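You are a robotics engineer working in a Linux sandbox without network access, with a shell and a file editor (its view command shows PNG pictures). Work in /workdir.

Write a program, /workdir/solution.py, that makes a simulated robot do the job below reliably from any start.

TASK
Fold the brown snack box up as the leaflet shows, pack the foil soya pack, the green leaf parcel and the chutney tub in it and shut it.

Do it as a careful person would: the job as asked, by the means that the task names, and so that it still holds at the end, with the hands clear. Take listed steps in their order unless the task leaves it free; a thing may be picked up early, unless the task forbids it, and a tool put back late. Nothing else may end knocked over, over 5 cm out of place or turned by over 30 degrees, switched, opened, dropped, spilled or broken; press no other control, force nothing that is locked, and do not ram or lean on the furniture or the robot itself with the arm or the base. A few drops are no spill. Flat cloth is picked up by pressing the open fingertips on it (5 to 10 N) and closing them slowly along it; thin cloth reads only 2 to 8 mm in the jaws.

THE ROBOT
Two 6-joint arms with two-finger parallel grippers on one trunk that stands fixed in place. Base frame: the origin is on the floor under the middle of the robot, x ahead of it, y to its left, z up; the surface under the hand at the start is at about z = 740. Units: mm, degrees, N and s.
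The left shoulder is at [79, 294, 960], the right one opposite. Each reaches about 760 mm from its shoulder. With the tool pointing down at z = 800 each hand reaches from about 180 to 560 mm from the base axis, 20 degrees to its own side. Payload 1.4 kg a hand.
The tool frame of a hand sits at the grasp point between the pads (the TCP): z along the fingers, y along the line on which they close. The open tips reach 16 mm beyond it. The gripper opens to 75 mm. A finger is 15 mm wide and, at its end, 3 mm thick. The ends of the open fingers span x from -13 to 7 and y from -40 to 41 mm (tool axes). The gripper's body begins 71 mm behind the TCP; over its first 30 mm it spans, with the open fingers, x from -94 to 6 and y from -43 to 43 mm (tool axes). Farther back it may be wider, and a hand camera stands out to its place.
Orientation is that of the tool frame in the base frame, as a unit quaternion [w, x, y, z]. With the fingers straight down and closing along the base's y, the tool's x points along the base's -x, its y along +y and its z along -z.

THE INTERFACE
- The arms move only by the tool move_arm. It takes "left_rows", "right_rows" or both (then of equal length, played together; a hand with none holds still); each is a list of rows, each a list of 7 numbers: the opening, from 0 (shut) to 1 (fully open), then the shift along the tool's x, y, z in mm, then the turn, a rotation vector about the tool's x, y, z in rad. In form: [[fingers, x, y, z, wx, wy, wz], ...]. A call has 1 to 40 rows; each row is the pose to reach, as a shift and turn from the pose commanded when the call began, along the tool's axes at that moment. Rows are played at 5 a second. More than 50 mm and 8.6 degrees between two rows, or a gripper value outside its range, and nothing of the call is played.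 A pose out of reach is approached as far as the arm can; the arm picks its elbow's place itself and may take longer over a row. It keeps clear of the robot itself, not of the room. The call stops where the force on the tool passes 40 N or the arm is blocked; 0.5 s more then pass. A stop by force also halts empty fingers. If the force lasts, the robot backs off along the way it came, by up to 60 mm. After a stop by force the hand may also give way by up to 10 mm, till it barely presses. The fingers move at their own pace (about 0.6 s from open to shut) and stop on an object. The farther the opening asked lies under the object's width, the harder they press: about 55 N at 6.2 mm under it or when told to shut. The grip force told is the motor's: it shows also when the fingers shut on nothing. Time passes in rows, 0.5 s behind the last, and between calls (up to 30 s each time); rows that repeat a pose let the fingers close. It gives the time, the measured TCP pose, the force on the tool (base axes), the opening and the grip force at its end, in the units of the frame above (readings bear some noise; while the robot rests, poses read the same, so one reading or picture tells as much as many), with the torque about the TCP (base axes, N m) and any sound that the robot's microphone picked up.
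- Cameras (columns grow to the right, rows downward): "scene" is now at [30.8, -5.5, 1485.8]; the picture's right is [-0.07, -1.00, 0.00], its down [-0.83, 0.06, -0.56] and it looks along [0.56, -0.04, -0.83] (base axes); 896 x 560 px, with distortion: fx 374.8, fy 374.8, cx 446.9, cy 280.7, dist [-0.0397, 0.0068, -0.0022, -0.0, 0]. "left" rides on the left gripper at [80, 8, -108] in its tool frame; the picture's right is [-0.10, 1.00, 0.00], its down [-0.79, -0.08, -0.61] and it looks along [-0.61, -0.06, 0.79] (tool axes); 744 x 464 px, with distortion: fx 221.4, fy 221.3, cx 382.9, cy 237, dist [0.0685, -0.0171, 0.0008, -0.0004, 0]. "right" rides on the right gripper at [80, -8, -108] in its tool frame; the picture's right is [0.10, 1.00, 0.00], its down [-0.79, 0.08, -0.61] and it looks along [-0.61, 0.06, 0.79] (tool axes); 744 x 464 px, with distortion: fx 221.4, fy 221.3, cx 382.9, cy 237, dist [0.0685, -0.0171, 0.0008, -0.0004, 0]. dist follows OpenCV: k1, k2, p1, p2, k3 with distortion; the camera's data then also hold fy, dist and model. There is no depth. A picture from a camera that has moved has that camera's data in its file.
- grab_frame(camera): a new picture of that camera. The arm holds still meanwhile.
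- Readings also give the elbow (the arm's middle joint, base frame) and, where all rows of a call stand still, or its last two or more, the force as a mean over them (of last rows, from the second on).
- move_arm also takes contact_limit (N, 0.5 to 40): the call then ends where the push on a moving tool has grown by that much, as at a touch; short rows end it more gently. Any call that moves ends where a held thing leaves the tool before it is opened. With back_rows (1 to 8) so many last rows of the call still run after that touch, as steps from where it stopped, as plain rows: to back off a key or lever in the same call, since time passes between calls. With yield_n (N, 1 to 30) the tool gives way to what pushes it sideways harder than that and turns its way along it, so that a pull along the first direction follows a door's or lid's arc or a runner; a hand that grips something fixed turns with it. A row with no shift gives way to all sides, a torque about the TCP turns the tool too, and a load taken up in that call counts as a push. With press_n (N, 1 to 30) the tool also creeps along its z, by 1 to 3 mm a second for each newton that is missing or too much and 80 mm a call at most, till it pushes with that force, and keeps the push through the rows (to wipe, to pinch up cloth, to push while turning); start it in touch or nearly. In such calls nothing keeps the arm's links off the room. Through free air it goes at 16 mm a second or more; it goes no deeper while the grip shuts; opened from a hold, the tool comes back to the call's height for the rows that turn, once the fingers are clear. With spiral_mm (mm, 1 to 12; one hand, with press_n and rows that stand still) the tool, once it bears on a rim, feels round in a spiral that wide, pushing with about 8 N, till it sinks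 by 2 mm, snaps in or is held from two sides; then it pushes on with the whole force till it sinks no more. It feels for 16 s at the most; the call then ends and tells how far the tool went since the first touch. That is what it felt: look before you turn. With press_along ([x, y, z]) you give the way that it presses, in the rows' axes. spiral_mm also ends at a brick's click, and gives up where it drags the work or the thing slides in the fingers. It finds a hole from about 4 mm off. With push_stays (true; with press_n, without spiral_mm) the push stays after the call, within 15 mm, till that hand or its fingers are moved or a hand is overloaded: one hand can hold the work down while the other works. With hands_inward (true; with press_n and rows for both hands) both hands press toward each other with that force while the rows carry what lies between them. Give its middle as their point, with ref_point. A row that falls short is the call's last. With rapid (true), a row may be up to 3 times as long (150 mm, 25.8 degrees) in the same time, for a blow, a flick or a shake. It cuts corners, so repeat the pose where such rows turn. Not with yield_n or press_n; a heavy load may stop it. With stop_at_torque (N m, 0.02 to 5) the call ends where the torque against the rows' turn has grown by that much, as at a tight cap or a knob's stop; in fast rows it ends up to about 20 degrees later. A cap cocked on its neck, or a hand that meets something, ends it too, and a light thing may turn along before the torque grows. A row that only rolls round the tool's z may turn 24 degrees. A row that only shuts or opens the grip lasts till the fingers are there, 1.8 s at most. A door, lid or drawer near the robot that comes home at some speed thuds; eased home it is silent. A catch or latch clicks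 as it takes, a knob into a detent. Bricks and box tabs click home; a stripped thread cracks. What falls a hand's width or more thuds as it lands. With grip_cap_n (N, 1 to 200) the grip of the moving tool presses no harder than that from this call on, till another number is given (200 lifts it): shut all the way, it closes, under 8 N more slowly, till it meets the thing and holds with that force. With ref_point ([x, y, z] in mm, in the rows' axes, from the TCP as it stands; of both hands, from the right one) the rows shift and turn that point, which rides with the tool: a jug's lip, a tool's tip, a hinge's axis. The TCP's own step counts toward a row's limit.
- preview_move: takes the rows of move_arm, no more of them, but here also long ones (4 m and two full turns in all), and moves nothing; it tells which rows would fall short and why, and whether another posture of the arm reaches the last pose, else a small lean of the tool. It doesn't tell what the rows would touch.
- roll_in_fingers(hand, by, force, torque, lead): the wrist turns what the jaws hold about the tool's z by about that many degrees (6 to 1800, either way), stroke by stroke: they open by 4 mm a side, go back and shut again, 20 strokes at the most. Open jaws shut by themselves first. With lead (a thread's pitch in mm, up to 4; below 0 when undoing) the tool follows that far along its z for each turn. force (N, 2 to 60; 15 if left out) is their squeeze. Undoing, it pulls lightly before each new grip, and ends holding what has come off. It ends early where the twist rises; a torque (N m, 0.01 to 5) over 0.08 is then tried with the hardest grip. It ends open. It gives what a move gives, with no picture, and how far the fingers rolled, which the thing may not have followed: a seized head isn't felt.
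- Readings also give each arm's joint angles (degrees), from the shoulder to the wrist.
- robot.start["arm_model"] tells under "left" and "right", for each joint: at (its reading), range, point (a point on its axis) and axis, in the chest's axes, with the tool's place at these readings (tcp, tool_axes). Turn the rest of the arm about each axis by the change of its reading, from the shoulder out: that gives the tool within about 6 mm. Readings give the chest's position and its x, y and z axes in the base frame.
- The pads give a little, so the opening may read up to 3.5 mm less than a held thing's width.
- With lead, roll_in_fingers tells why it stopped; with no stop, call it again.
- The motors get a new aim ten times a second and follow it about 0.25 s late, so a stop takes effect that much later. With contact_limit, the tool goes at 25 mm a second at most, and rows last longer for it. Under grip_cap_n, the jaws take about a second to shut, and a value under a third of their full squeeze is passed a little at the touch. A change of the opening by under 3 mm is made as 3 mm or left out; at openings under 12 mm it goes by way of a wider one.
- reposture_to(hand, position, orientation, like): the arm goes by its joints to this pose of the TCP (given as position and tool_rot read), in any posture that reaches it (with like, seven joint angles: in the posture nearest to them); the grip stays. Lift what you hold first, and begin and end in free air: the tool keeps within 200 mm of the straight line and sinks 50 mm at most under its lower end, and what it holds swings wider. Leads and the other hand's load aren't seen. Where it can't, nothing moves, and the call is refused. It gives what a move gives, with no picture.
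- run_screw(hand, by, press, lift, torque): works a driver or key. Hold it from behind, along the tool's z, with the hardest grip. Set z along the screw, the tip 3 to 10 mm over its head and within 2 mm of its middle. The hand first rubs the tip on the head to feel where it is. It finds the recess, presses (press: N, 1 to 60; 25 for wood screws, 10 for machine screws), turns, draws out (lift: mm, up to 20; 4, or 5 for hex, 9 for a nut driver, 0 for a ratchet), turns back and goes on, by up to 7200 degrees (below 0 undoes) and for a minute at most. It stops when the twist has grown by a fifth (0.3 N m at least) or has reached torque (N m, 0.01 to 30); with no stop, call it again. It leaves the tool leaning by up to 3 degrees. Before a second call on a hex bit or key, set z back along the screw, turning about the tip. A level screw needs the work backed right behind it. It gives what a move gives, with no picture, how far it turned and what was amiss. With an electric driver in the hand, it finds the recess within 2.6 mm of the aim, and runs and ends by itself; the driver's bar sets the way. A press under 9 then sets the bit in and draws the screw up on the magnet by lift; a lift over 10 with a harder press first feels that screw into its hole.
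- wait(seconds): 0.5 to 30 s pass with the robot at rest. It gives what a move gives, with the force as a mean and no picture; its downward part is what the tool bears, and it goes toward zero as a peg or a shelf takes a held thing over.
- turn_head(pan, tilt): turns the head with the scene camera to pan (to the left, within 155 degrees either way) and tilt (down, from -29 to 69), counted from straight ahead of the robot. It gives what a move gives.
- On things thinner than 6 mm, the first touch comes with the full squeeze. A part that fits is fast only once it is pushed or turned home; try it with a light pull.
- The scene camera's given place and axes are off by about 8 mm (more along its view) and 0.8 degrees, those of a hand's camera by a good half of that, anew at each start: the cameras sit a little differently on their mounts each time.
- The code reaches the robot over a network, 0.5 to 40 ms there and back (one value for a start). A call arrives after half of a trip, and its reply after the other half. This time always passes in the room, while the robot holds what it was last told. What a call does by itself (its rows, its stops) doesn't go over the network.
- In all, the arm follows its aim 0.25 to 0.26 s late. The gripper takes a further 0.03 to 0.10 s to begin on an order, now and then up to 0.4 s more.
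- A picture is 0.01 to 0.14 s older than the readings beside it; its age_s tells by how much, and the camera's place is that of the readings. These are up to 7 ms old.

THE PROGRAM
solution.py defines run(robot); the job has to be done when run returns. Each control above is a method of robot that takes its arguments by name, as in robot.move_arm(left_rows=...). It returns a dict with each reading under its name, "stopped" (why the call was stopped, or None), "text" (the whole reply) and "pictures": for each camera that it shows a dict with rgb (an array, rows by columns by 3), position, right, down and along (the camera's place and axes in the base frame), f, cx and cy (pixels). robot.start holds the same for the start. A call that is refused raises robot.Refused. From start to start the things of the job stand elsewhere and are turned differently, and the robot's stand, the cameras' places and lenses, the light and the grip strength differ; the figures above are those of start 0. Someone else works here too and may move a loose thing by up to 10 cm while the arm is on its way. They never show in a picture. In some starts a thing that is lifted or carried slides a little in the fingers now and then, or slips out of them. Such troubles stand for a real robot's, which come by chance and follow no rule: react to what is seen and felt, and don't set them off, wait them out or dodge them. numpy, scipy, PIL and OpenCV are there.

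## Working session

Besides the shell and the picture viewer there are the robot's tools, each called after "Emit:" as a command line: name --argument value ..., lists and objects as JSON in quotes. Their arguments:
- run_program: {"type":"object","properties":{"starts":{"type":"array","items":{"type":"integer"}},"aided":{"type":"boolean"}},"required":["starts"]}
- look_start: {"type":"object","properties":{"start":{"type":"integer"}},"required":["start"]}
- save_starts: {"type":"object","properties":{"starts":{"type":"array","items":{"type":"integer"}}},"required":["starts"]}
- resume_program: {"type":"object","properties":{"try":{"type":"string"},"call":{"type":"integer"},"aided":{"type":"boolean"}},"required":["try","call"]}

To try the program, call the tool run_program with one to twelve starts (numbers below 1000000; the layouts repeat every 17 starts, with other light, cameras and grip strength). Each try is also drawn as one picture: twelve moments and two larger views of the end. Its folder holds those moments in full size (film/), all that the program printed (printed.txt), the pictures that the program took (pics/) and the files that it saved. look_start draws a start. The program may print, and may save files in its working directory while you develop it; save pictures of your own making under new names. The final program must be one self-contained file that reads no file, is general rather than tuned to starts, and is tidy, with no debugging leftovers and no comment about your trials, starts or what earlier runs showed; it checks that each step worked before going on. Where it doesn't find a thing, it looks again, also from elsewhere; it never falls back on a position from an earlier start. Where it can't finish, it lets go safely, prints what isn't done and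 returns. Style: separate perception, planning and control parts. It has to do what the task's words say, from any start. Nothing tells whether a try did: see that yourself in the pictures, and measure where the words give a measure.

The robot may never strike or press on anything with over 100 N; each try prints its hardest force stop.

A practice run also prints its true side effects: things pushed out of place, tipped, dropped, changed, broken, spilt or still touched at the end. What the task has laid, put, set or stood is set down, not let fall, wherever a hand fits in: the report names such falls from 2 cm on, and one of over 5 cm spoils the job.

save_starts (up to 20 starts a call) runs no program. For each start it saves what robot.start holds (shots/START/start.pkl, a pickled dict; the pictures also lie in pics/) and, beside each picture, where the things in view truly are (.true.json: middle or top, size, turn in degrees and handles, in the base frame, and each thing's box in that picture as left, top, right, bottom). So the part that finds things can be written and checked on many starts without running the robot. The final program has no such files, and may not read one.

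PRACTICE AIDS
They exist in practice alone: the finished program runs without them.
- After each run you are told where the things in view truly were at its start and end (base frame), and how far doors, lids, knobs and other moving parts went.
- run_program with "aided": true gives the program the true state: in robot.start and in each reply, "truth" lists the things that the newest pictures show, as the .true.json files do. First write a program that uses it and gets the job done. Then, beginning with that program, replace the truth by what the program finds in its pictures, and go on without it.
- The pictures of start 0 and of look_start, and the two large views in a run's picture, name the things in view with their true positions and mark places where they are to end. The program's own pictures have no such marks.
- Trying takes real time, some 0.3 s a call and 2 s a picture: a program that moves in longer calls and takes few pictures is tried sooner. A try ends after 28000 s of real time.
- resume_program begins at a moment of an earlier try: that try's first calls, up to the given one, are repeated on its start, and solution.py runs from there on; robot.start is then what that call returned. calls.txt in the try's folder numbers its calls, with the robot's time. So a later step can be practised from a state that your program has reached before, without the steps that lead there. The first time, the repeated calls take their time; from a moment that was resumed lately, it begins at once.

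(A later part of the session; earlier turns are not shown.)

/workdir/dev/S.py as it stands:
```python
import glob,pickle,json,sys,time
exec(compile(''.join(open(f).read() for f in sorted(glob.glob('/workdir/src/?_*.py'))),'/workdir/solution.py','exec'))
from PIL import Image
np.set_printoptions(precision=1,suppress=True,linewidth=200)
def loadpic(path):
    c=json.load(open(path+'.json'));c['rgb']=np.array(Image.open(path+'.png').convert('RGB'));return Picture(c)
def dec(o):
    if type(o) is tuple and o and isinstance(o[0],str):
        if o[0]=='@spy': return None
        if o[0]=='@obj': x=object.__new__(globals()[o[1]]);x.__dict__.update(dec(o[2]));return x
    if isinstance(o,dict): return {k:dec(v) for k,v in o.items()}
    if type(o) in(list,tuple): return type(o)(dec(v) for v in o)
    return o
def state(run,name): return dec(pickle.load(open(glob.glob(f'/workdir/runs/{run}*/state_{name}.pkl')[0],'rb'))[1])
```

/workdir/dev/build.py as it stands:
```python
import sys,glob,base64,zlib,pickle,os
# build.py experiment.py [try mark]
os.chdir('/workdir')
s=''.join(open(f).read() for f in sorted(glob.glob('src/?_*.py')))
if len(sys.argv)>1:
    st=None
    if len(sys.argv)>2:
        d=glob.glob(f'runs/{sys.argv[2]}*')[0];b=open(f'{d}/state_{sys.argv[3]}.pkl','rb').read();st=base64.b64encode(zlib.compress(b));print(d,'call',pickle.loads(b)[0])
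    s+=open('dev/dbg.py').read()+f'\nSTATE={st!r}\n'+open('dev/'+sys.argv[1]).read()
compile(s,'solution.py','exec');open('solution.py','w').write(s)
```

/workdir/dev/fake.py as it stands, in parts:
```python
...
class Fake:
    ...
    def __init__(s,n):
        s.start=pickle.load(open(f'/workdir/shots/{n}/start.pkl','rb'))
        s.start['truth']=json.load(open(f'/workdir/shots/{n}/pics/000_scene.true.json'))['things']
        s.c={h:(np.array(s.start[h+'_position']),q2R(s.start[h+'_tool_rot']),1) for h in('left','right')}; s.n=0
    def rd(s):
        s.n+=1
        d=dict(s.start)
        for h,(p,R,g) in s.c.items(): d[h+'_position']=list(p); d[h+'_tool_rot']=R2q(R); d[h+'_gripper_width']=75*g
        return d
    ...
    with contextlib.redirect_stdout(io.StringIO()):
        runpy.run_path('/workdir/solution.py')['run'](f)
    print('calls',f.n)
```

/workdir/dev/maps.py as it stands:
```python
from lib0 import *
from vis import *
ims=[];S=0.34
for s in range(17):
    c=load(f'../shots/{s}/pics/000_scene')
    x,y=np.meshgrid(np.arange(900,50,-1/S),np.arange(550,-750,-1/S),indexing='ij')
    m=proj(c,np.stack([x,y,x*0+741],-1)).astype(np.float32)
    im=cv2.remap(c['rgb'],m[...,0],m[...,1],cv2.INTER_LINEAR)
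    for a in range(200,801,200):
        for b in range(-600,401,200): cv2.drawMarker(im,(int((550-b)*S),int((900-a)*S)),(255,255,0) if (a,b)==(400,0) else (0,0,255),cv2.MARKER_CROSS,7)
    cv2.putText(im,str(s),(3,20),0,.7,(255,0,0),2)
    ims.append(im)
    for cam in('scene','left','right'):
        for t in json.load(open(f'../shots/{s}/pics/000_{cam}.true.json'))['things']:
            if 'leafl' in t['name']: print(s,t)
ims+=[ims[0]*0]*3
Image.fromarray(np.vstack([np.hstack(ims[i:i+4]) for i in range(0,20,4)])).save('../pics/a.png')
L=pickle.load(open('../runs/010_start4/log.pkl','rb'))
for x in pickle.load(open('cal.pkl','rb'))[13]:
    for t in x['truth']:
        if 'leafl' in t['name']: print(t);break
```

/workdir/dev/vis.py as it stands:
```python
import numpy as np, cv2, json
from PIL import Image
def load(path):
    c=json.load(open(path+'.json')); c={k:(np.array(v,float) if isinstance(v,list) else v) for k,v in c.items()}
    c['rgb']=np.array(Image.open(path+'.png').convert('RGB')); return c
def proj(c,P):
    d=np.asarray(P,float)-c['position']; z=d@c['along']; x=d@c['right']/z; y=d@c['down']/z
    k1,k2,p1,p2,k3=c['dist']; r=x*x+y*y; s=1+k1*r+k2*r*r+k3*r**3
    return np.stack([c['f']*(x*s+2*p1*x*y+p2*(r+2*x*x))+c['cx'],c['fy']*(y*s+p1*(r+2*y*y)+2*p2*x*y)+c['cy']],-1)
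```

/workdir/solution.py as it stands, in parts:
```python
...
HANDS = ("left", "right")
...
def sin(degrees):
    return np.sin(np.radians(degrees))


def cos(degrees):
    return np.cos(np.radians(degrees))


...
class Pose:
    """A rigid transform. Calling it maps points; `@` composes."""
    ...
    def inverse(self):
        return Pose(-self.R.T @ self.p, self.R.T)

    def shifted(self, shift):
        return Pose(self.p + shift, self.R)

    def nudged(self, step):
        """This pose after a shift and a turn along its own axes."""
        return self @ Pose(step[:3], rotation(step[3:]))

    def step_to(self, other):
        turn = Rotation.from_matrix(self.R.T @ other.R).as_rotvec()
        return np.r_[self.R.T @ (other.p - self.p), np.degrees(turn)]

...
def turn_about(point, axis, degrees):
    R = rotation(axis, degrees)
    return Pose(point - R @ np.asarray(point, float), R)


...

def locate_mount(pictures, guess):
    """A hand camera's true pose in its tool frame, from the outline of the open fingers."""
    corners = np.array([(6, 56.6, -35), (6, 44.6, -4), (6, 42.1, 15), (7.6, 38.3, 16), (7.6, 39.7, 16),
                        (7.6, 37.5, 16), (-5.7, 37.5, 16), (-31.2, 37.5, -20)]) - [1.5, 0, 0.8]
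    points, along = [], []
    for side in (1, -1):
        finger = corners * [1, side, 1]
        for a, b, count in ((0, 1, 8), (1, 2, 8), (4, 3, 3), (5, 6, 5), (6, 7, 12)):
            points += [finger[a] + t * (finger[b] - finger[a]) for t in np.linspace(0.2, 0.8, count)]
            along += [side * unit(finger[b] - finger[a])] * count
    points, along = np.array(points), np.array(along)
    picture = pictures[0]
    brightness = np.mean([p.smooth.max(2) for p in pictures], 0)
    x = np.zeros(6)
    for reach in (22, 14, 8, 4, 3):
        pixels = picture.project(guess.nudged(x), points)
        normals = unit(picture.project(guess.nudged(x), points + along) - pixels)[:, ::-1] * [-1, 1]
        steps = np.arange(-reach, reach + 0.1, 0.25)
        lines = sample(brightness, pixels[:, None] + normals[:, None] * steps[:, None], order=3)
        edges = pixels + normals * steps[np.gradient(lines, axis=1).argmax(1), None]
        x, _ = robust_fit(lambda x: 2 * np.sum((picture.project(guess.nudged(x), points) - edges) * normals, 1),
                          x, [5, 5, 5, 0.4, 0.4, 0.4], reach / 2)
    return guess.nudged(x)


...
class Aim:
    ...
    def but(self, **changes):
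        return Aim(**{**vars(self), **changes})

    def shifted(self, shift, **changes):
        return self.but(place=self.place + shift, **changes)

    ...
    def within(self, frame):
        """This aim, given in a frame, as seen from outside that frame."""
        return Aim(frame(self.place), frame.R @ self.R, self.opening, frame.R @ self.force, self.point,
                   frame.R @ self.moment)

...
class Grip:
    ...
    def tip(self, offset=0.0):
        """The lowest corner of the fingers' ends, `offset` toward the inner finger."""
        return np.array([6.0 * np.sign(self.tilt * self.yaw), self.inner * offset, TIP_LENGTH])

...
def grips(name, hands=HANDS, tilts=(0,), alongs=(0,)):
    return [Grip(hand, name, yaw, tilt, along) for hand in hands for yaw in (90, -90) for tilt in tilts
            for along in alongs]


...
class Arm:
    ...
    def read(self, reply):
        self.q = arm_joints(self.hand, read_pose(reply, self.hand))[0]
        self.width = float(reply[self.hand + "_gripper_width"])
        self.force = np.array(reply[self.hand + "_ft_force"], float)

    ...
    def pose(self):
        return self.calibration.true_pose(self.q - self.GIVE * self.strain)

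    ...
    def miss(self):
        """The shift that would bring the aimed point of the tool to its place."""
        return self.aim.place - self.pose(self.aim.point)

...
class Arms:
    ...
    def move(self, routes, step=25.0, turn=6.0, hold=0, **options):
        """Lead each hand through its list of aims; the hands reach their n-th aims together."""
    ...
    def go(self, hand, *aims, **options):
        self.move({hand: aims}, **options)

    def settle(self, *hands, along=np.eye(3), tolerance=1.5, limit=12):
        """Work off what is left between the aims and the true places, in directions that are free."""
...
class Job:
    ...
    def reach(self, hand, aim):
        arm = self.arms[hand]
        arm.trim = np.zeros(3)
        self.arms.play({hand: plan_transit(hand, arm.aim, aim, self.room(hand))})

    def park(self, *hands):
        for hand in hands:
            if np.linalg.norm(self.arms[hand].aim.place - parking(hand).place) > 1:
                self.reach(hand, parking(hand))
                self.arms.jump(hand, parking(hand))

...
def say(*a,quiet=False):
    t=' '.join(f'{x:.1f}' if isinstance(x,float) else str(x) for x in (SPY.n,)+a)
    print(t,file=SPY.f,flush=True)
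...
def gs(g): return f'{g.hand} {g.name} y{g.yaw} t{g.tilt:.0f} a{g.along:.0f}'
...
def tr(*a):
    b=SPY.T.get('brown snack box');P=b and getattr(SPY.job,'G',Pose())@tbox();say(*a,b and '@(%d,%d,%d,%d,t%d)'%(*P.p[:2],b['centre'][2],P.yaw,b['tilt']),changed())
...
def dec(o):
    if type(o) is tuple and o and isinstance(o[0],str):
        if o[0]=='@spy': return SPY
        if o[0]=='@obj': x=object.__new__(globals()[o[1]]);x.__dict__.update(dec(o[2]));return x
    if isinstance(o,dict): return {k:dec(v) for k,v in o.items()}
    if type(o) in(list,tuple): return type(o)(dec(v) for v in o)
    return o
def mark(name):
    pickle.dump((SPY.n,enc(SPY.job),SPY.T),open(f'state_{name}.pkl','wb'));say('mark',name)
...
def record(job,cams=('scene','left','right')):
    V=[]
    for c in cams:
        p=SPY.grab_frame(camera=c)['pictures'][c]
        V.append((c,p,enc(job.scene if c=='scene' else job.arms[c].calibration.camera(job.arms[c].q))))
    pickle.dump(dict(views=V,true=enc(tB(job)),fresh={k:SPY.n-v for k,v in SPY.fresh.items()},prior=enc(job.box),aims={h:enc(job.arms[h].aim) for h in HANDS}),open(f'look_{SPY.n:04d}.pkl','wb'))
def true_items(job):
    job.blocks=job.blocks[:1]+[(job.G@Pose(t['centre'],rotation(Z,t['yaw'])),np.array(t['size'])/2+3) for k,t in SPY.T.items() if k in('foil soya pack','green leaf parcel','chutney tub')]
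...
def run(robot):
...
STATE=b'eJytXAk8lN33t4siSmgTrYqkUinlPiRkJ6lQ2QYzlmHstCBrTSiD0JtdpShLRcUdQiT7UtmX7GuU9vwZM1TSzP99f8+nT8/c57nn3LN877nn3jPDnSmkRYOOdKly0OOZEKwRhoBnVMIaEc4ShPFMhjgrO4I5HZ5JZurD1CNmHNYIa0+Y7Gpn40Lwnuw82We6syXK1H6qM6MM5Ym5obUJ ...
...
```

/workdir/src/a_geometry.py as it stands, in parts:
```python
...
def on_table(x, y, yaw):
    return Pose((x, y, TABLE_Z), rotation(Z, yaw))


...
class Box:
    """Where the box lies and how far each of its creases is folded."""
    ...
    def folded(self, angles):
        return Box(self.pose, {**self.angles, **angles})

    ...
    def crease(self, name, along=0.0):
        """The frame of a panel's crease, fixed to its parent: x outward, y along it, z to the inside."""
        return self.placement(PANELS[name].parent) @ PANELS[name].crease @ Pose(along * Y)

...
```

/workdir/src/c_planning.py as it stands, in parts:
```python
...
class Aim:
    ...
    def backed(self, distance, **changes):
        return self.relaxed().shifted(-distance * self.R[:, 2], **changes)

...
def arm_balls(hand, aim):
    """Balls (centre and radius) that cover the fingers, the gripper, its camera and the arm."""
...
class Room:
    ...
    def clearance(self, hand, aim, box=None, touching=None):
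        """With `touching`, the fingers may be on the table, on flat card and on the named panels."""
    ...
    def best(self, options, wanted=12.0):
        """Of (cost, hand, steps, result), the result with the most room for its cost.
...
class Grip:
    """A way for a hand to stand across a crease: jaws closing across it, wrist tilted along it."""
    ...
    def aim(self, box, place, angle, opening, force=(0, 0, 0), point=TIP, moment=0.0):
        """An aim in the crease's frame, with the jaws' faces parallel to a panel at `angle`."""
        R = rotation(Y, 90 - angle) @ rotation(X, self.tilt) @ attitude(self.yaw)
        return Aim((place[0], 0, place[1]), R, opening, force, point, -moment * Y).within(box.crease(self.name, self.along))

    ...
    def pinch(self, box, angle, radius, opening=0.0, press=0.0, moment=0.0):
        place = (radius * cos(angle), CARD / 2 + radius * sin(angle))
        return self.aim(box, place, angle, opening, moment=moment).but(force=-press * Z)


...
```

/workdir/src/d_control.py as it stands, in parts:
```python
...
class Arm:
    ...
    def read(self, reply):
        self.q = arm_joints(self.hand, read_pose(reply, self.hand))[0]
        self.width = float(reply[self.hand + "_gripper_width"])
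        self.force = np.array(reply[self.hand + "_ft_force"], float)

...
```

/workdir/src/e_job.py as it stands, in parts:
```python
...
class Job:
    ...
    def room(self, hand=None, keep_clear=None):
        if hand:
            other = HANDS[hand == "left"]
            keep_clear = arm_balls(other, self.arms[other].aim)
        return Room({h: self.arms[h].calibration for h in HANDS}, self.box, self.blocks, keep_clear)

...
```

View /workdir/pics/m0.png

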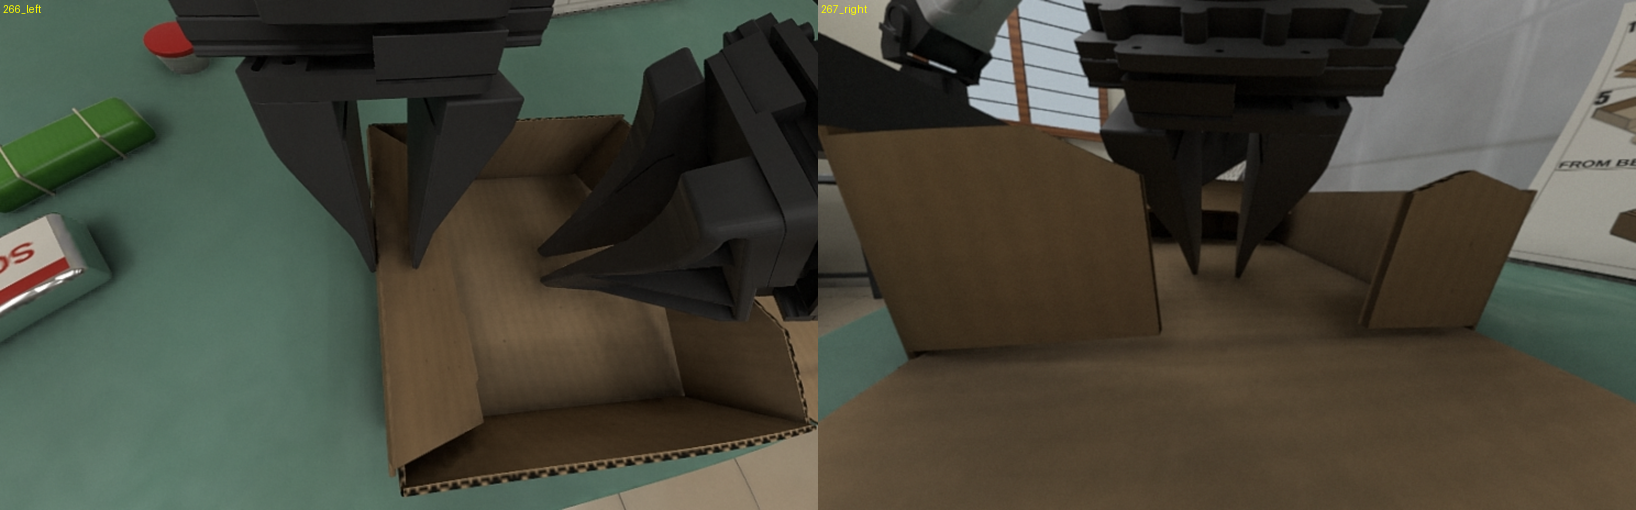

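View /workdir/pics/m1.png

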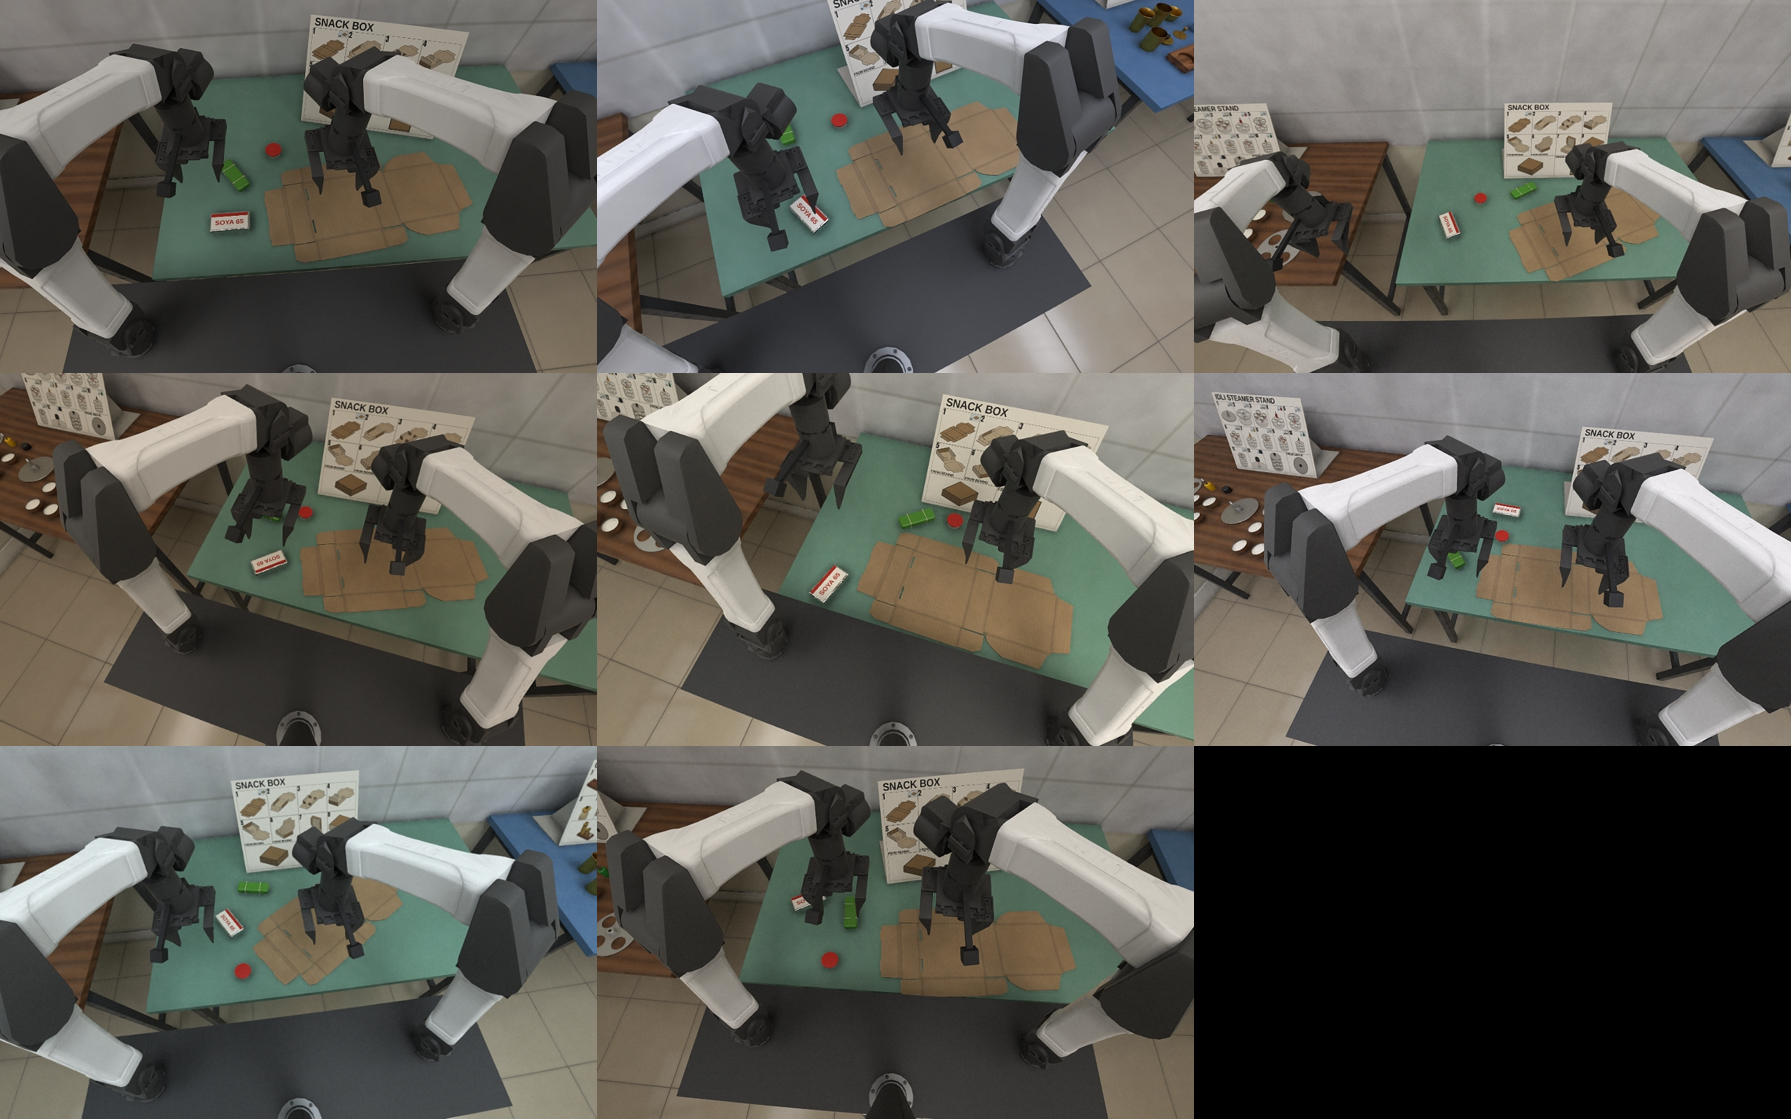

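```bash
cd /workdir/dev; python maps.py >/dev/null; cat > t7.py <<'E'
from S import *
j=state('050','locked');R=j.room();R.blocks=[]
def holder(box,tilt=0,along=0):
    for yaw in (-90,90):
        g=Grip('left','front wall',yaw,tilt,along);a=g.aim(box,(-3.5,14),90,10)
        R.other_arm=None
        if R.clearance('left',a,box,['front wall','wall top','inner wall','left front ear','right front ear'])>0: return a
def plan(box,name,tilts,alongs,ends,peaks=(160,152,145,135,120),radius=36):
    rest=box.angles[name];touching=[name];options=[]
    bw,lid=box.angles['back wall'],box.angles['lid']
    for tilt in tilts:
      for yaw in (90,-90):
        for along in alongs:
            g=Grip('right',name,yaw,tilt,along)
            if R.clearance('right',g.pinch(box,rest+15,radius,30).backed(40),box,touching)<0 or R.clearance('right',g.pinch(box,rest+15,radius),box,touching)<0: continue
            for peak in peaks:
              for k,(b1,l1) in enumerate(ends):
                def steps(g=g,peak=peak,b1=b1,l1=l1):
                    for s in (1,.75,.5,.25):
                        b=box.folded({name:rest+s*(peak-rest),'back wall':bw+s*(b1-bw),'lid':lid+s*(l1-lid)});yield g.pinch(b,rest+s*(peak-rest),radius),b,touching
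                options.append(((160-peak)*3+k,'right',steps(),(g,peak,b1+l1)))
    return R.best(options,6)
if __name__=='__main__':
 for lid in (40,0):
  A={**j.box.angles,'back wall':52,'lid':lid}
  for th in(-75,-60,-45,-30,-15,0,15,30):
    print('lid',lid,'th',th)
    for x in(430,370):
        row=[]
        for y in(40,-60):
            b=Box(on_table(x,y,th),A);s=[];h=holder(b)
            if h is None: row.append('no hold');continue
            R.other_arm=arm_balls('left',h)
            for n in('right wing','left wing'):
                up=np.sign(b.crease(n).R[2,1])
                s.append(plan(b,n,[-up*t for t in (90,75,60,45)],[up*38],[(52,lid),(75,lid+10),(30,lid/2)]))
            s.append(plan(b.folded({'left wing':88,'right wing':88}),'flap',(0,-15,15,-30,30),(0,-30,30),[(30,10),(20,0),(12,-8)]))
            row.append(' '.join('   .       ' if p is None else '%d t%3d %2d'%(p[1],p[0].tilt,p[2]/10) for p in s))
        print(x,' | '.join(row),flush=True)
E
time python t7.py
```

```text
lid 40 th -75
430 no hold | no hold
370    .        135 t 60  5    .        | no hold
lid 40 th -60
430 no hold | no hold
370    .        145 t 75  5    .        | no hold
lid 40 th -45
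430 no hold | no hold
370    .        135 t 90  5    .        | no hold
lid 40 th -30
430 135 t-90  5    .           .        | no hold
370 135 t-90  5    .           .        | 145 t-75  5 135 t 90  9    .       
lid 40 th -15
430 152 t-60  5    .           .        | no hold
370 152 t-60  5    .           .        | 152 t-60  5    .        152 t 30  0
lid 40 th 0
430 145 t-75  5    .        152 t 30  0 | 135 t-60  5    .        152 t 30  2
370 152 t-60  5    .        152 t 30  0 | 152 t-60  5    .        152 t 30  0
lid 40 th 15
430    .           .        152 t 30  2 |    .           .        160 t 15  0
370 120 t-60  5    .        152 t 30  2 | 120 t-45  5    .        160 t 15  0
lid 40 th 30
430    .           .        152 t 30  2 |    .           .        160 t 15  0
370    .           .        160 t 15  0 |    .           .        160 t 15  0
lid 0 th -75
430 no hold | no hold
370    .        152 t 60  5    .        | no hold
lid 0 th -60
430 no hold | no hold
370    .        152 t 45  5    .        | no hold
lid 0 th -45
430 no hold | no hold
370    .        152 t 45  5 145 t-15  0 | no hold
lid 0 th -30
430 145 t-75  5 145 t 75  5 145 t 30  0 | no hold
370    .        152 t 60  5 135 t  0  0 |    .        145 t 75  5 135 t 15  2
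lid 0 th -15
430 152 t-60  5 135 t 90  5 152 t 30  0 | no hold
370 145 t-75  5 145 t 75  5 152 t 15  0 |    .        135 t 90  8 152 t 15  0
lid 0 th 0
430 135 t-45  3    .        152 t 15  0 | 120 t-45  3    .        160 t 15  0
370 152 t-60  5 135 t 90  8 152 t 15  0 | 135 t-45  3    .        152 t 15  0
lid 0 th 15
430    .           .        160 t 15  0 |    .           .        160 t 15  0
370 120 t-45  3    .        160 t 15  0 | 120 t-45  3    .        160 t 15  0
lid 0 th 30
430    .           .        152 t 30  2 |    .           .        152 t 30  2
370    .           .        160 t 15  0 |    .           .        152 t 30  0
real	0m3.327s
user	0m3.484s
sys	0m0.040s
```

View /workdir/pics/a.png

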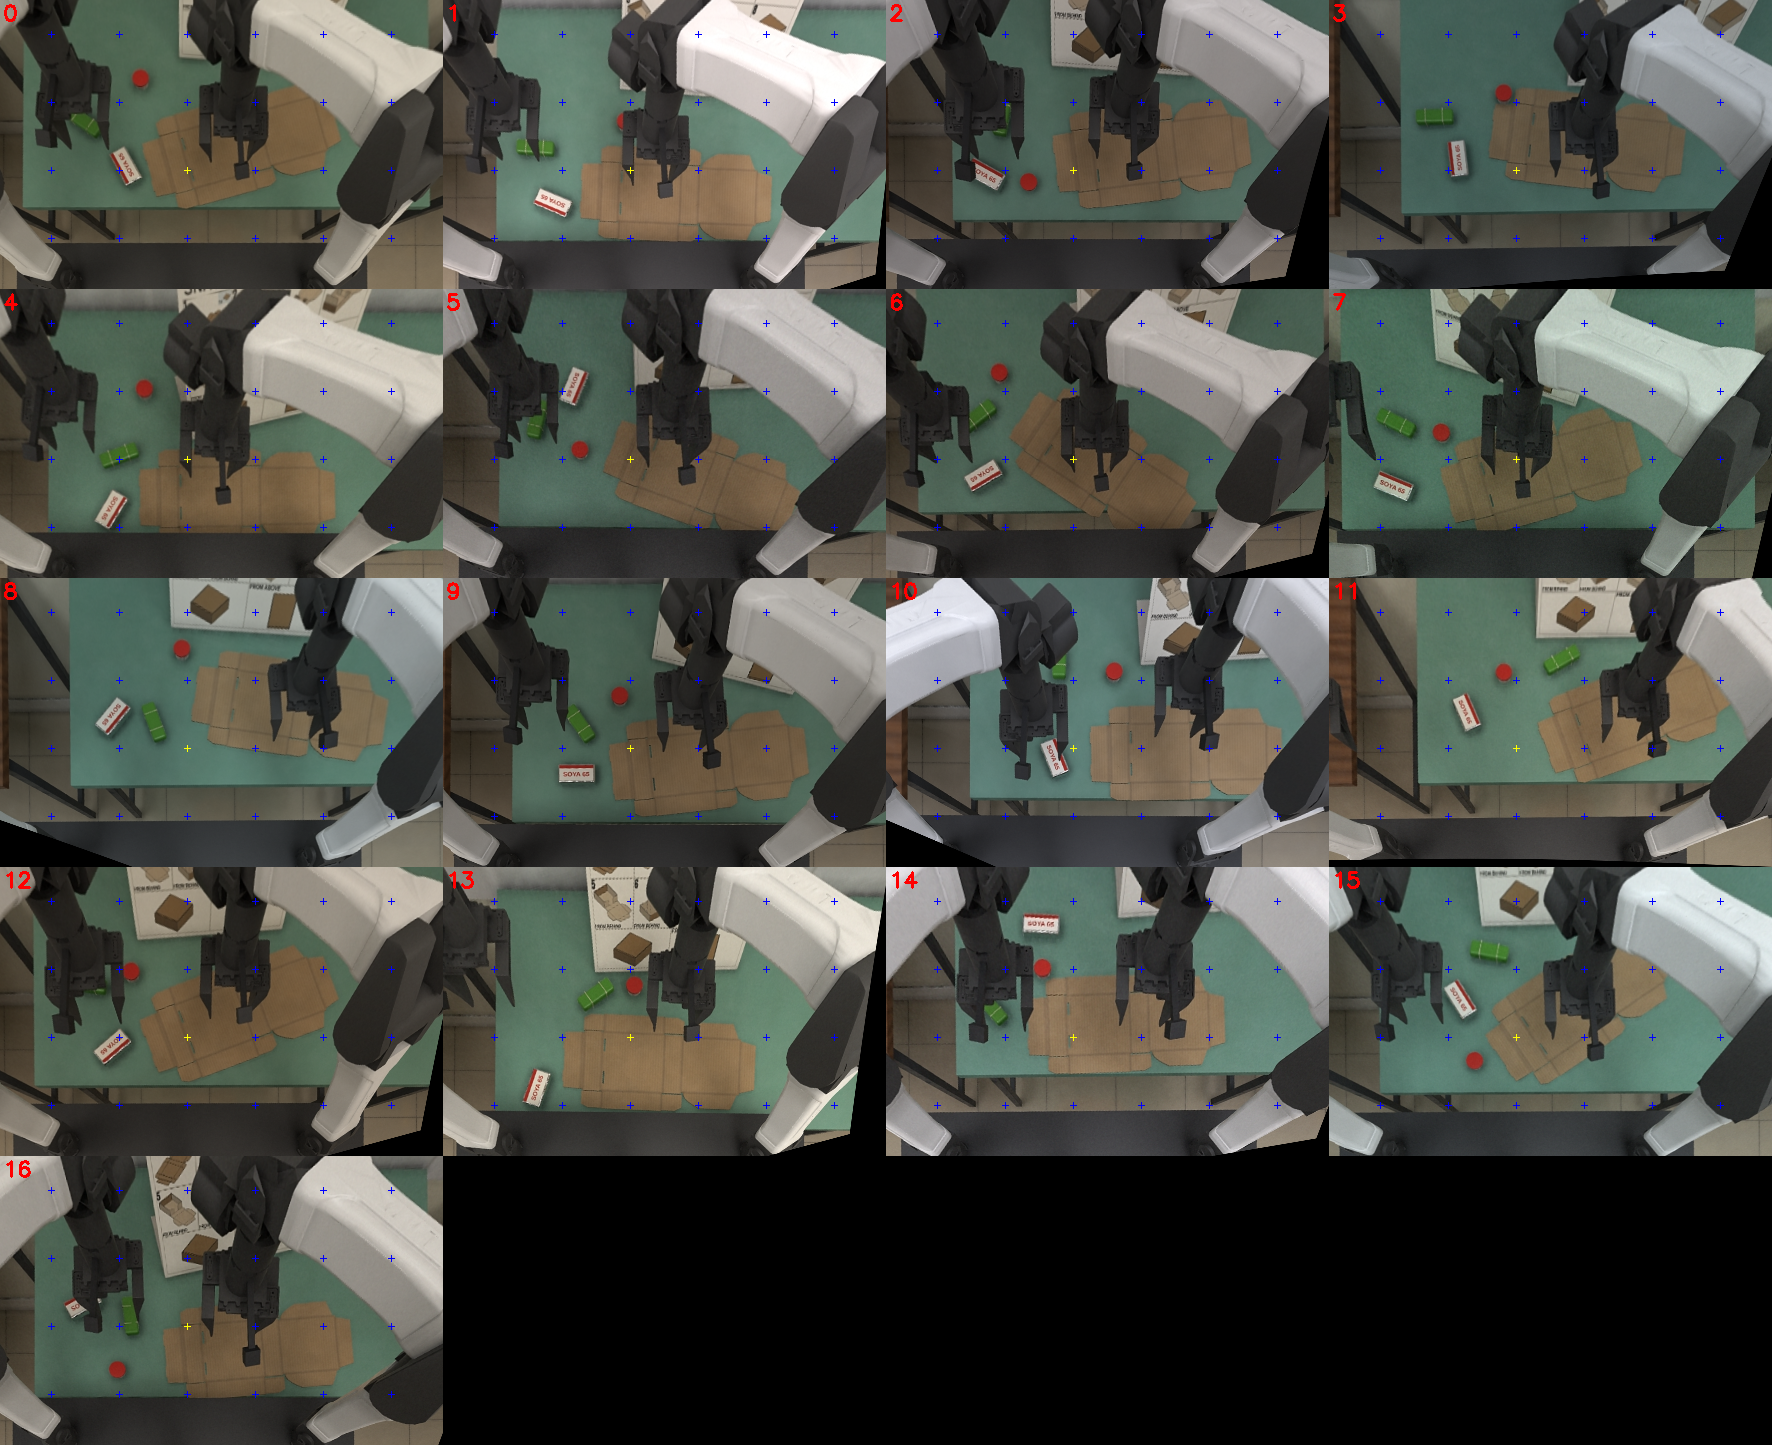

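```bash
cd /workdir/dev; cat > lidlib.py <<'E'
from scipy.optimize import differential_evolution
DOUBLE=['front wall','wall top','inner wall','left front ear','right front ear']
def handle(box,opening=0,press=0,tilt=0,along=-20):
    return Grip('left','front wall',-90,tilt,along).aim(box,(-3.5,14),90,opening,(0,0,-press))
def search(score,bounds,rounds=30):
    r=differential_evolution(lambda x:-score(*x),bounds,seed=0,popsize=5,maxiter=rounds,polish=False,tol=0)
    return r.x,-r.fun
def roll_frames(box,name,yaw,tilt,along,x,y,th,turn,lean,peak,radius=37):
    g=Grip('right',name,yaw,tilt,along);rest=box.angles[name];bw=box.angles['back wall'];out=[]
    for s,back in ((0,0),(.25,.25),(.5,.5),(.75,.75),(1,1),(.56,0)):
        a=rest+s*(peak-rest)
        b=Box(on_table(x,y,th+s*turn),{**box.angles,name:a,'back wall':bw+back*lean});out.append((b,g.pinch(b,a,radius)))
    return out
def roll_room(R,frames,name):
    c=[]
    for k,(b,aim) in enumerate(frames):
        h=handle(b,10);R.other_arm=None;c.append(R.clearance('left',h,b,DOUBLE));R.other_arm=arm_balls('left',h)
        c.append(R.clearance('right',aim,b.folded({'flap':b.angles['flap']-25*(name!='flap')}),[name,'lid']))
        if k in(0,5): c.append(R.clearance('right',aim.backed(35,opening=30),b,[name]))
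    return c
def plan_roll(R,box,name,ys=(-90,30),xs=(350,420)):
    best=[]
    up=np.sign(box.crease(name).R[2,1])
    for yaw in (90,-90):
        def score(*p):
            return min(min(roll_room(R,roll_frames(box,name,yaw,*p),name)),14)+0.7*(p[-1]-158)-abs(p[-2])/20-abs(p[-3])/20
        B=[(-35,35),(-40,40)] if name=='flap' else [sorted((-up*35,-up*95)),sorted((up*25,up*40))]
        x,s=search(score,B+[xs,ys,(-70,40),(-50,50),(-40,35),(135,158)])
        best.append((s,yaw,x))
    return max(best,key=lambda b:b[0])
E
cat > t8.py <<'E'
from S import *
exec(open('lidlib.py').read())
j=state('050','locked');R=j.room();R.blocks=[]
for bw in (45,55):
  b=j.box.folded({'back wall':bw})
  for n in('right wing','left wing','flap'):
    t=time.time();s,yaw,x=plan_roll(R,b,n);print(bw,n,round(s,1),yaw,x,np.array(roll_room(R,roll_frames(b,n,yaw,*x),n)).round(),round(time.time()-t));b=b.folded({n:88})
E
python t8.py
```

```text
45 right wing 4.5 90 [-35.6  36.2 353.9  -1.3  29.4 -41.6 -22.6 154.3] [11. 29. 11. 11. 27. 11. 38. 11. 34. 11. 10. 11. 29. 26.] 32
45 left wing 6.5 90 [ 54.6 -39.3 354.3   7.  -37.4   5.    4.5 152.7] [11. 30. 12. 11. 31. 11. 42. 11. 39. 11. 11. 11. 43. 41.] 29
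45 flap 7.6 90 [ 22.2   2.3 400.1 -10.2   4.6   1.8 -32.  155.8] [11. 56. 44. 11. 56. 11. 56. 11. 55. 11. 11. 11. 56. 44.] 28
55 right wing 2.9 90 [-39.8  35.6 370.5   9.   37.6 -48.  -33.4 153.4] [11. 32. 53. 11. 30. 11. 36. 11. 32. 11. 10. 11. 21. 17.] 31
55 left wing 6.9 90 [ 54.  -37.9 360.6  17.5 -38.9  -1.8  -2.5 152.8] [11. 32. 13. 11. 26. 11. 35. 11. 39. 11. 11. 11. 35. 19.] 28
55 flap 7.3 90 [ 21.8  -1.3 383.8 -36.   19.9   1.4 -39.7 156. ] [11. 29. 11. 11. 58. 11. 58. 11. 57. 11. 11. 11. 46. 36.] 25
```

```bash
cd /workdir/dev; cat fake.py; cat > x10.py <<'E'
Job.look=true_look
PL={'right wing':(90,-37,36,360,0,32,-44,-26,154),'left wing':(90,54,-39,357,10,-38,0,0,153),'flap':(90,22,0,390,-15,10,0,-35,156)}
def slide(job,goal):
    box=job.box
    job.arms.go('left',*[handle(Box(box.pose.nudged(s*box.pose.step_to(goal)),box.angles)) for s in np.linspace(0,1,7)[1:]],step=12,turn=4)
    job.arms.settle('left',along=[X,Y]);job.box=Box(goal,box.angles)
def raise_back(job):
    A=job.arms;box=job.box
    job.reach('left',handle(box,40).backed(60));A.go('left',handle(box,40),step=12);A.settle('left');A.go('left',handle(box),hold=5,grip_cap_n=50);tr('handle',A['left'].width)
    def way(g):
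        return [g.aim(box,(r*cos(a),6+r*sin(a)),t,0,point=g.tip(-3)) for r,a,t in [(290,0,45),(240,0,45),(240,15,45),(235,30,45),(230,45,45),(215,60,50),(200,75,55),(190,92,65)]]
    g=job.room().best([(g.cost,'right',[(a,None,['lid']) for a in way(g)],g) for g in grips('back wall',['right'],(0,-15,15),(0,-30,30))]);say(gs(g))
    W=way(g)
    A.go('right',A['right'].aim.but(opening=0),grip_cap_n=200)
    job.reach('right',W[0].shifted(40*Z));A.go('right',W[0],step=12);A.settle('right')
    C=box.crease('front wall');T=turn_about(C.p,C.R[:,1],7)
    A.go('left',handle(box).within(T).shifted(3*Z),turn=2,hold=2);tr('tilted',SPY.T['FL']['centre'])
    A.go('right',W[1],step=12);A.move({'left':[handle(box,0,4)],'right':[W[2]]},step=14)
    for a in W[3:]: A.go('right',a,step=14);tr('sweep')
    A.go('right',W[-2],W[-3],W[-4],W[-5].backed(50),step=14);job.park('right');job.look();mark('back')
def roll(job,name):
    A=job.arms;P=PL[name];F=roll_frames(job.box,name,*P)
    say(np.round(roll_room(job.room(),F,name)))
    slide(job,F[0][0].pose);A.go('left',handle(F[0][0],0,4));job.look()
    D=job.box.pose@F[0][0].pose.inverse();F=roll_frames(job.box,name,*P)
    H=[handle(b,0,4) for b,_ in F];G=[a.within(D) for _,a in F]
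    job.reach('right',G[0].backed(40,opening=36));A.go('right',G[0].but(opening=36),step=12);A.settle('right',tolerance=2.5)
    A.go('right',G[0],hold=5,grip_cap_n=45);tr('gripped',A['right'].width);record(job,['right'])
    for k in (1,2,3,4):
        m=-0.2*k/4*(D@F[k][0].crease(name)).R[:,1]
        A.move({'left':[H[k]],'right':[G[k].but(moment=m)]});tr('roll',A['right'].miss())
    record(job,['scene','left']);A.robot.wait(seconds=25);tr('held')
    A.move({'left':[H[3],H[5]],'right':[G[3],G[5]]});free=G[5].but(opening=30)
    A.go('right',free,free,free.backed(45),step=14);job.box=tB(job);job.park('right');job.look();mark(name.replace(' ','_'))
def experiment(job):
    job.box=tB(job);true_items(job)
    raise_back(job)
    for n in('left wing','right wing','flap'): roll(job,n)
E
sed -i "s#+open('dev/'+sys.argv\[1\]).read()#+''.join(open('dev/'+f).read() for f in sys.argv[1].split(','))#" build.py
cat > dry.py <<'E'
# dry run of the built solution.py against a kinematic dummy; truth stays as it is, with overrides from argv
import sys,os;os.chdir('/tmp')
exec(compile(open('/workdir/solution.py').read(),'/workdir/solution.py','exec'))
n,j,T=pickle.loads(zlib.decompress(base64.b64decode(STATE)));SPY=None;j=dec(j)
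class Dummy:
    class Refused(Exception): pass
    def __init__(s): s.P={h:j.arms[h].command for h in HANDS};s.W={h:j.arms[h].width for h in HANDS};s.start=s.rep();s.rows=0
    def rep(s):
        r={'stopped':None}
        for h in HANDS:
            x,y,z,w=Rotation.from_matrix(s.P[h].R).as_quat();r.update({h+'_position':s.P[h].p,h+'_tool_rot':[w,x,y,z],h+'_gripper_width':s.W[h],h+'_ft_force':[0,0,0]})
        return r
    def move_arm(s,**k):
        for h in HANDS:
            if h+'_rows' in k: r=np.array(k[h+'_rows'][-1]);s.P[h]=s.P[h].nudged(np.r_[r[1:4],np.degrees(r[4:])]);s.W[h]=r[0]*75
        return s.rep()
    def reposture_to(s,hand,position,orientation): w,x,y,z=orientation;s.P[hand]=Pose(position,Rotation.from_quat([x,y,z,w]).as_matrix());return s.rep()
    def wait(s,**k): return s.rep()
    def grab_frame(s,camera): return {**s.rep(),'pictures':{camera:None}}
OV=[dict((a.split('=')[0],float(a.split('=')[1])) for a in g.split(',') if a) for g in sys.argv[1:]]
def look(job,*a,**k):
    for k,v in (OV.pop(0) if OV else {}).items(): SPY.T[k]['now']=v
    job.box=Box(job.box.pose,_tB(job).angles)
_tB=tB
def tB(job): return Box(job.box.pose,_tB(job).angles)
Job.look=look;tr=lambda *a:None
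run(Dummy());print(open('log.txt').read())
E
python build.py lidlib.py,x10.py 050 locked; python dry.py BW=50 , LW=88 , RW=88 , FL=90
```

```text
import sys,pickle,json,runpy,io,contextlib
from lib0 import *
from scipy.spatial.distance import cdist
def seg(a,b,r0,r1,n): return [list(np.array(a)*(1-t)+np.array(b)*t)+[r0*(1-t)+r1*t] for t in np.linspace(0,1,n)]
def spheres(h,p,R,g):
    S=[];w=37.5*g
    for s in(-1,1):
        S+=seg([0,s*(w+1.5),12],[-8,s*(w+15),-58],5,16,7)+seg([-20,s*(w+5),-12],[-75,s*(w+12),-60],6,15,5)+[[-42,s*(w+14),-58,16]]
    for x in(-12,-44,-76):
        for y in(-26,0,26): S.append([x,y,-86,19])
    S+=seg([-44,0,-120],[-44,0,-180],34,34,3)+seg([0,0,-125],[70,0,-120],10,10,4)+[[88,0,-118,24]]
    S=np.array(S,float); S[:,:3]=p+S[:,:3]@R.T
    s=1 if h=='left' else -1
    q,_=ik(h,p,R); az=np.radians(-s*q[0]); er=np.array([np.cos(az),np.sin(az),0])
    dirn=lambda a: er*np.sin(np.radians(a))+Z*np.cos(np.radians(a))
    sh=np.array([60,300*s,960])+20*er; el=sh+264*dirn(q[1]); J=el+252.2*dirn(q[1]+q[2]-13.77); W=J+74*dirn(q[1:4].sum())
    A=seg(J,W+45*dirn(q[1:4].sum()-90),42,36,3)+seg(el+55*dirn(q[1]+q[2]-90),J,45,40,6)+seg(sh,el,45,50,5)
    return np.vstack([S,A])
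def clear(L,Rr):
    a,b=spheres('left',*L),spheres('right',*Rr)
    return (cdist(a[:,:3],b[:,:3])-a[:,3:]-b[:,3]).min()
def plate(h,p,R,g):
    a=spheres(h,p,R,g)[:-5]
    d=np.hypot(np.maximum(a[:,0]-150,0),np.maximum(np.abs(a[:,2]-888)-10,0))-a[:,3]
    return d.min()
class Fake:
    class Refused(Exception): pass
    def __init__(s,n):
        s.start=pickle.load(open(f'/workdir/shots/{n}/start.pkl','rb'))
        s.start['truth']=json.load(open(f'/workdir/shots/{n}/pics/000_scene.true.json'))['things']
        s.c={h:(np.array(s.start[h+'_position']),q2R(s.start[h+'_tool_rot']),1) for h in('left','right')}; s.n=0
    def rd(s):
        s.n+=1
        d=dict(s.start)
        for h,(p,R,g) in s.c.items(): d[h+'_position']=list(p); d[h+'_tool_rot']=R2q(R); d[h+'_gripper_width']=75*g
        return d
    def chk(s,L):
        m=np.array([[ik('left',*c['left'][:2])[1],ik('right',*c['right'][:2])[1],clear(c['left'],c['right']),min(plate(h,*c[h]) for h in c)] for c in L]).min(0)
        if min(m[:2])<3 or min(m[2:])<12:
            import traceback
            ln=[f.line for f in traceback.extract_stack() if f.name=='run'][-1]
            print('call',s.n+1,'ikL,ikR,clear,plate',m,ln[:110],file=sys.stderr)
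    def reposture_to(s,hand,position,orientation,**k):
        s.c[hand]=(np.array(position),q2R(orientation),s.c[hand][2]); s.chk([s.c]); return s.rd()
    def move_arm(s,left_rows=None,right_rows=None,**k):
        L=[]
        for i in range(len(left_rows or right_rows)):
            c=dict(s.c)
            for h,rows in(('left',left_rows),('right',right_rows)):
                if rows:
                    p,R,g=s.c[h]; r=np.array(rows[i]); c[h]=(p+R@r[1:4],R@Rot.from_rotvec(r[4:]).as_matrix(),r[0])
            L.append(c)
        s.chk(L); s.c=L[-1]; return s.rd()
    def wait(s,**k): return s.rd()
    def grab_frame(s,**k): return s.rd()
    def turn_head(s,**k): return s.rd()
if __name__=='__main__':
    f=Fake(int(sys.argv[1]))
    with contextlib.redirect_stdout(io.StringIO()):
        runpy.run_path('/workdir/solution.py')['run'](f)
    print('calls',f.n)
runs/050_start6 call 276
281 right back wall y90 t0 a0
296 mark back
296 [11. 30. 12. 11. 30. 11. 42. 11. 39. 11. 11. 11. 43. 31.]
315 mark left_wing
315 [11. 33. 30. 11. 31. 11. 37. 11. 29. 11. 10. 11. 21. 17.]
334 mark right_wing
334 [11. 54. 35. 11. 57. 11. 57. 11. 56. 11.  7. 11. 57. 39.]
353 mark flap
353 mark end
```

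Emit:
resume_program --try "050_start6" --call 276 --aided true

```text
start 6: the program ran to its end; ended at 583 s after 34 calls; force stops 0; side effects: snack box front is still touched; snack box inner is still touched; snack box right dust is still touched; picture: runs/051_start6/film.png
truly, at the start (base frame, mm): brown snack box middle [414.0, -35.0, 741.0], turned 146.0 degrees; foil soya pack middle [343.0, 250.0, 750.0], turned 120.0 degrees; brown snack box inside top [413.0, -37.0, 743.0], turned 146.0 degrees; green leaf parcel middle [519.0, 263.0, 750.0], turned 127.0 degrees; chutney tub middle [639.0, 199.0, 750.0], turned -158.0 degrees; brown snack box right back ear middle [254.0, -69.0, 741.0], turned to 0.0 degrees (shut 90.0, open 0.0); brown snack box right side middle [321.0, 29.0, 741.0], turned to 0.0 degrees (shut 90.0, open 0.0); brown snack box back wall middle [347.0, -133.0, 741.0], turned to -0.0 degrees (shut 90.0, open 0.0); brown snack box right lid wing middle [197.0, -171.0, 741.0], turned to 0.0 degrees (shut 90.0, open 0.0); brown snack box right front ear middle [387.0, 126.0, 741.0], turned to -0.0 degrees (shut 90.0, open 0.0); brown snack box lid middle [284.0, -226.0, 741.0], turned to -0.0 degrees (shut 90.0, open 0.0); brown snack box left back ear middle [441.0, -196.0, 741.0], turned to 0.0 degrees (shut 90.0, open 0.0); brown snack box front wall middle [481.0, 62.0, 741.0], turned to -0.0 degrees (shut 90.0, open 0.0); brown snack box left side middle [507.0, -99.0, 741.0], turned to -0.0 degrees (shut 90.0, open 0.0); brown snack box left lid wing middle [366.0, -287.0, 741.0], turned to 0.0 degrees (shut 90.0, open 0.0); brown snack box wall top middle [498.0, 87.0, 741.0], turned to -0.0 degrees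 (shut 90.0, open 0.0)
truly, at the end (base frame, mm): brown snack box middle [393.0, -14.0, 755.0], turned 154.0 degrees; foil soya pack middle [410.0, 276.0, 750.0], turned 120.0 degrees; brown snack box inside top [392.0, -15.0, 756.0], turned 154.0 degrees; green leaf parcel middle [519.0, 263.0, 750.0], turned 127.0 degrees; chutney tub middle [639.0, 199.0, 750.0], turned -158.0 degrees; brown snack box front wall middle [429.0, 69.0, 786.0], turned to 90.4 degrees (shut 90.0, open 0.0); brown snack box inner wall middle [426.0, 63.0, 787.0], turned to 97.9 degrees (shut 90.0, open 0.0); brown snack box wall top middle [425.0, 65.0, 813.0], turned to 82.6 degrees (shut 90.0, open 0.0); brown snack box left front ear middle [479.0, 41.0, 792.0], turned to 90.0 degrees (shut 90.0, open 0.0); brown snack box right front ear middle [376.0, 90.0, 781.0], turned to 90.0 degrees (shut 90.0, open 0.0); brown snack box left side middle [468.0, -51.0, 789.0], turned to 89.4 degrees (shut 90.0, open 0.0); brown snack box right side middle [312.0, 23.0, 773.0], turned to 89.5 degrees (shut 90.0, open 0.0); brown snack box lid flap middle [254.0, -281.0, 865.0], turned to 1.4 degrees (shut 90.0, open 0.0); brown snack box left back ear middle [403.0, -123.0, 781.0], turned to 79.9 degrees (shut 90.0, open 0.0); brown snack box right back ear middle [299.0, -72.0, 771.0], turned to 83.0 degrees (shut 90.0, open 0.0); brown snack box back wall middle [343.0, -120.0, 750.0], turned to 3.3 degrees (shut 90.0, open 0.0)
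truly, parts that move: brown snack box right back ear turns from 90 (shut) to 0 (open) degrees: 0 at the start, 0 to 83 on the way, 83 at the end; brown snack box right side turns from 90 (shut) to 0 (open) degrees: 0 at the start, 0 to 89.5 on the way, 89.5 at the end; brown snack box back wall turns from 90 (shut) to 0 (open) degrees: -0 at the start, -0 to 3.7 on the way, 3.3 at the end; brown snack box right lid wing turns from 90 (shut) to 0 (open) degrees: 0 at the start, 0 to 0 on the way, 0 at the end; brown snack box right front ear turns from 90 (shut) to 0 (open) degrees: -0 at the start, -0 to 90 on the way, 90 at the end; brown snack box lid turns from 90 (shut) to 0 (open) degrees: -0 at the start, -1 to 89.8 on the way, 36.5 at the end; brown snack box left back ear turns from 90 (shut) to 0 (open) degrees: 0 at the start, 0 to 81.5 on the way, 79.9 at the end; brown snack box front wall turns from 90 (shut) to 0 (open) degrees: -0 at the start, -0 to 90.4 on the way, 90.4 at the end
```

```bash
bash /workdir/dev/L
```

```text
/workdir/runs/051_start6
284 handle 8.6 @(398,-14,742,-8,t0) RS=90 LS=90 RFE=90 LFE=90 RBE=83 LBE=79 FW=90 WT=82 IW=98
284 right back wall y90 t0 a0
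288 tilted [341.0, -352.0, 779.0] @(403,-6,759,-9,t6) 
291 sweep @(404,-6,743,-8,t1) LID=20 FL=3
292 sweep @(404,-7,743,-8,t1) LID=34
293 sweep @(404,-6,743,-8,t1) LID=52
294 sweep @(404,-6,742,-8,t0) LID=70
295 sweep @(404,-6,742,-8,t0) LID=90
300 look @(404,-6,742,-8,t0) LID=34
300 mark back
300 [ 11.  25.  21.  11.  31.  11.  34.  11.  17.  11. -47.  11.  31.  55.]
309 look @(398,-2,755,-24,t6) BW=4 LID=36
310 ! right hand out of reach, approached as far as the arm can row 7 (row 7: joint 4 at its end (1 is at the shoulder); short by 7.0 mm and 2.0 degrees)
310 Stopped('right hand out of reach, approached as far as the arm can') ["experiment:for n in('left wing','right wing','flap'): roll(job,n)", "roll:job.reach('right',G[0].backed(40,opening=36));A.go('right',G", 'reach:self.arms.play({hand: plan_transit(hand, arm.aim, aim, self.', 'play:raise (Slipped if slipped else Stopped)(trouble)']
310 end @(398,-3,755,-25,t6) 
310 mark end
```

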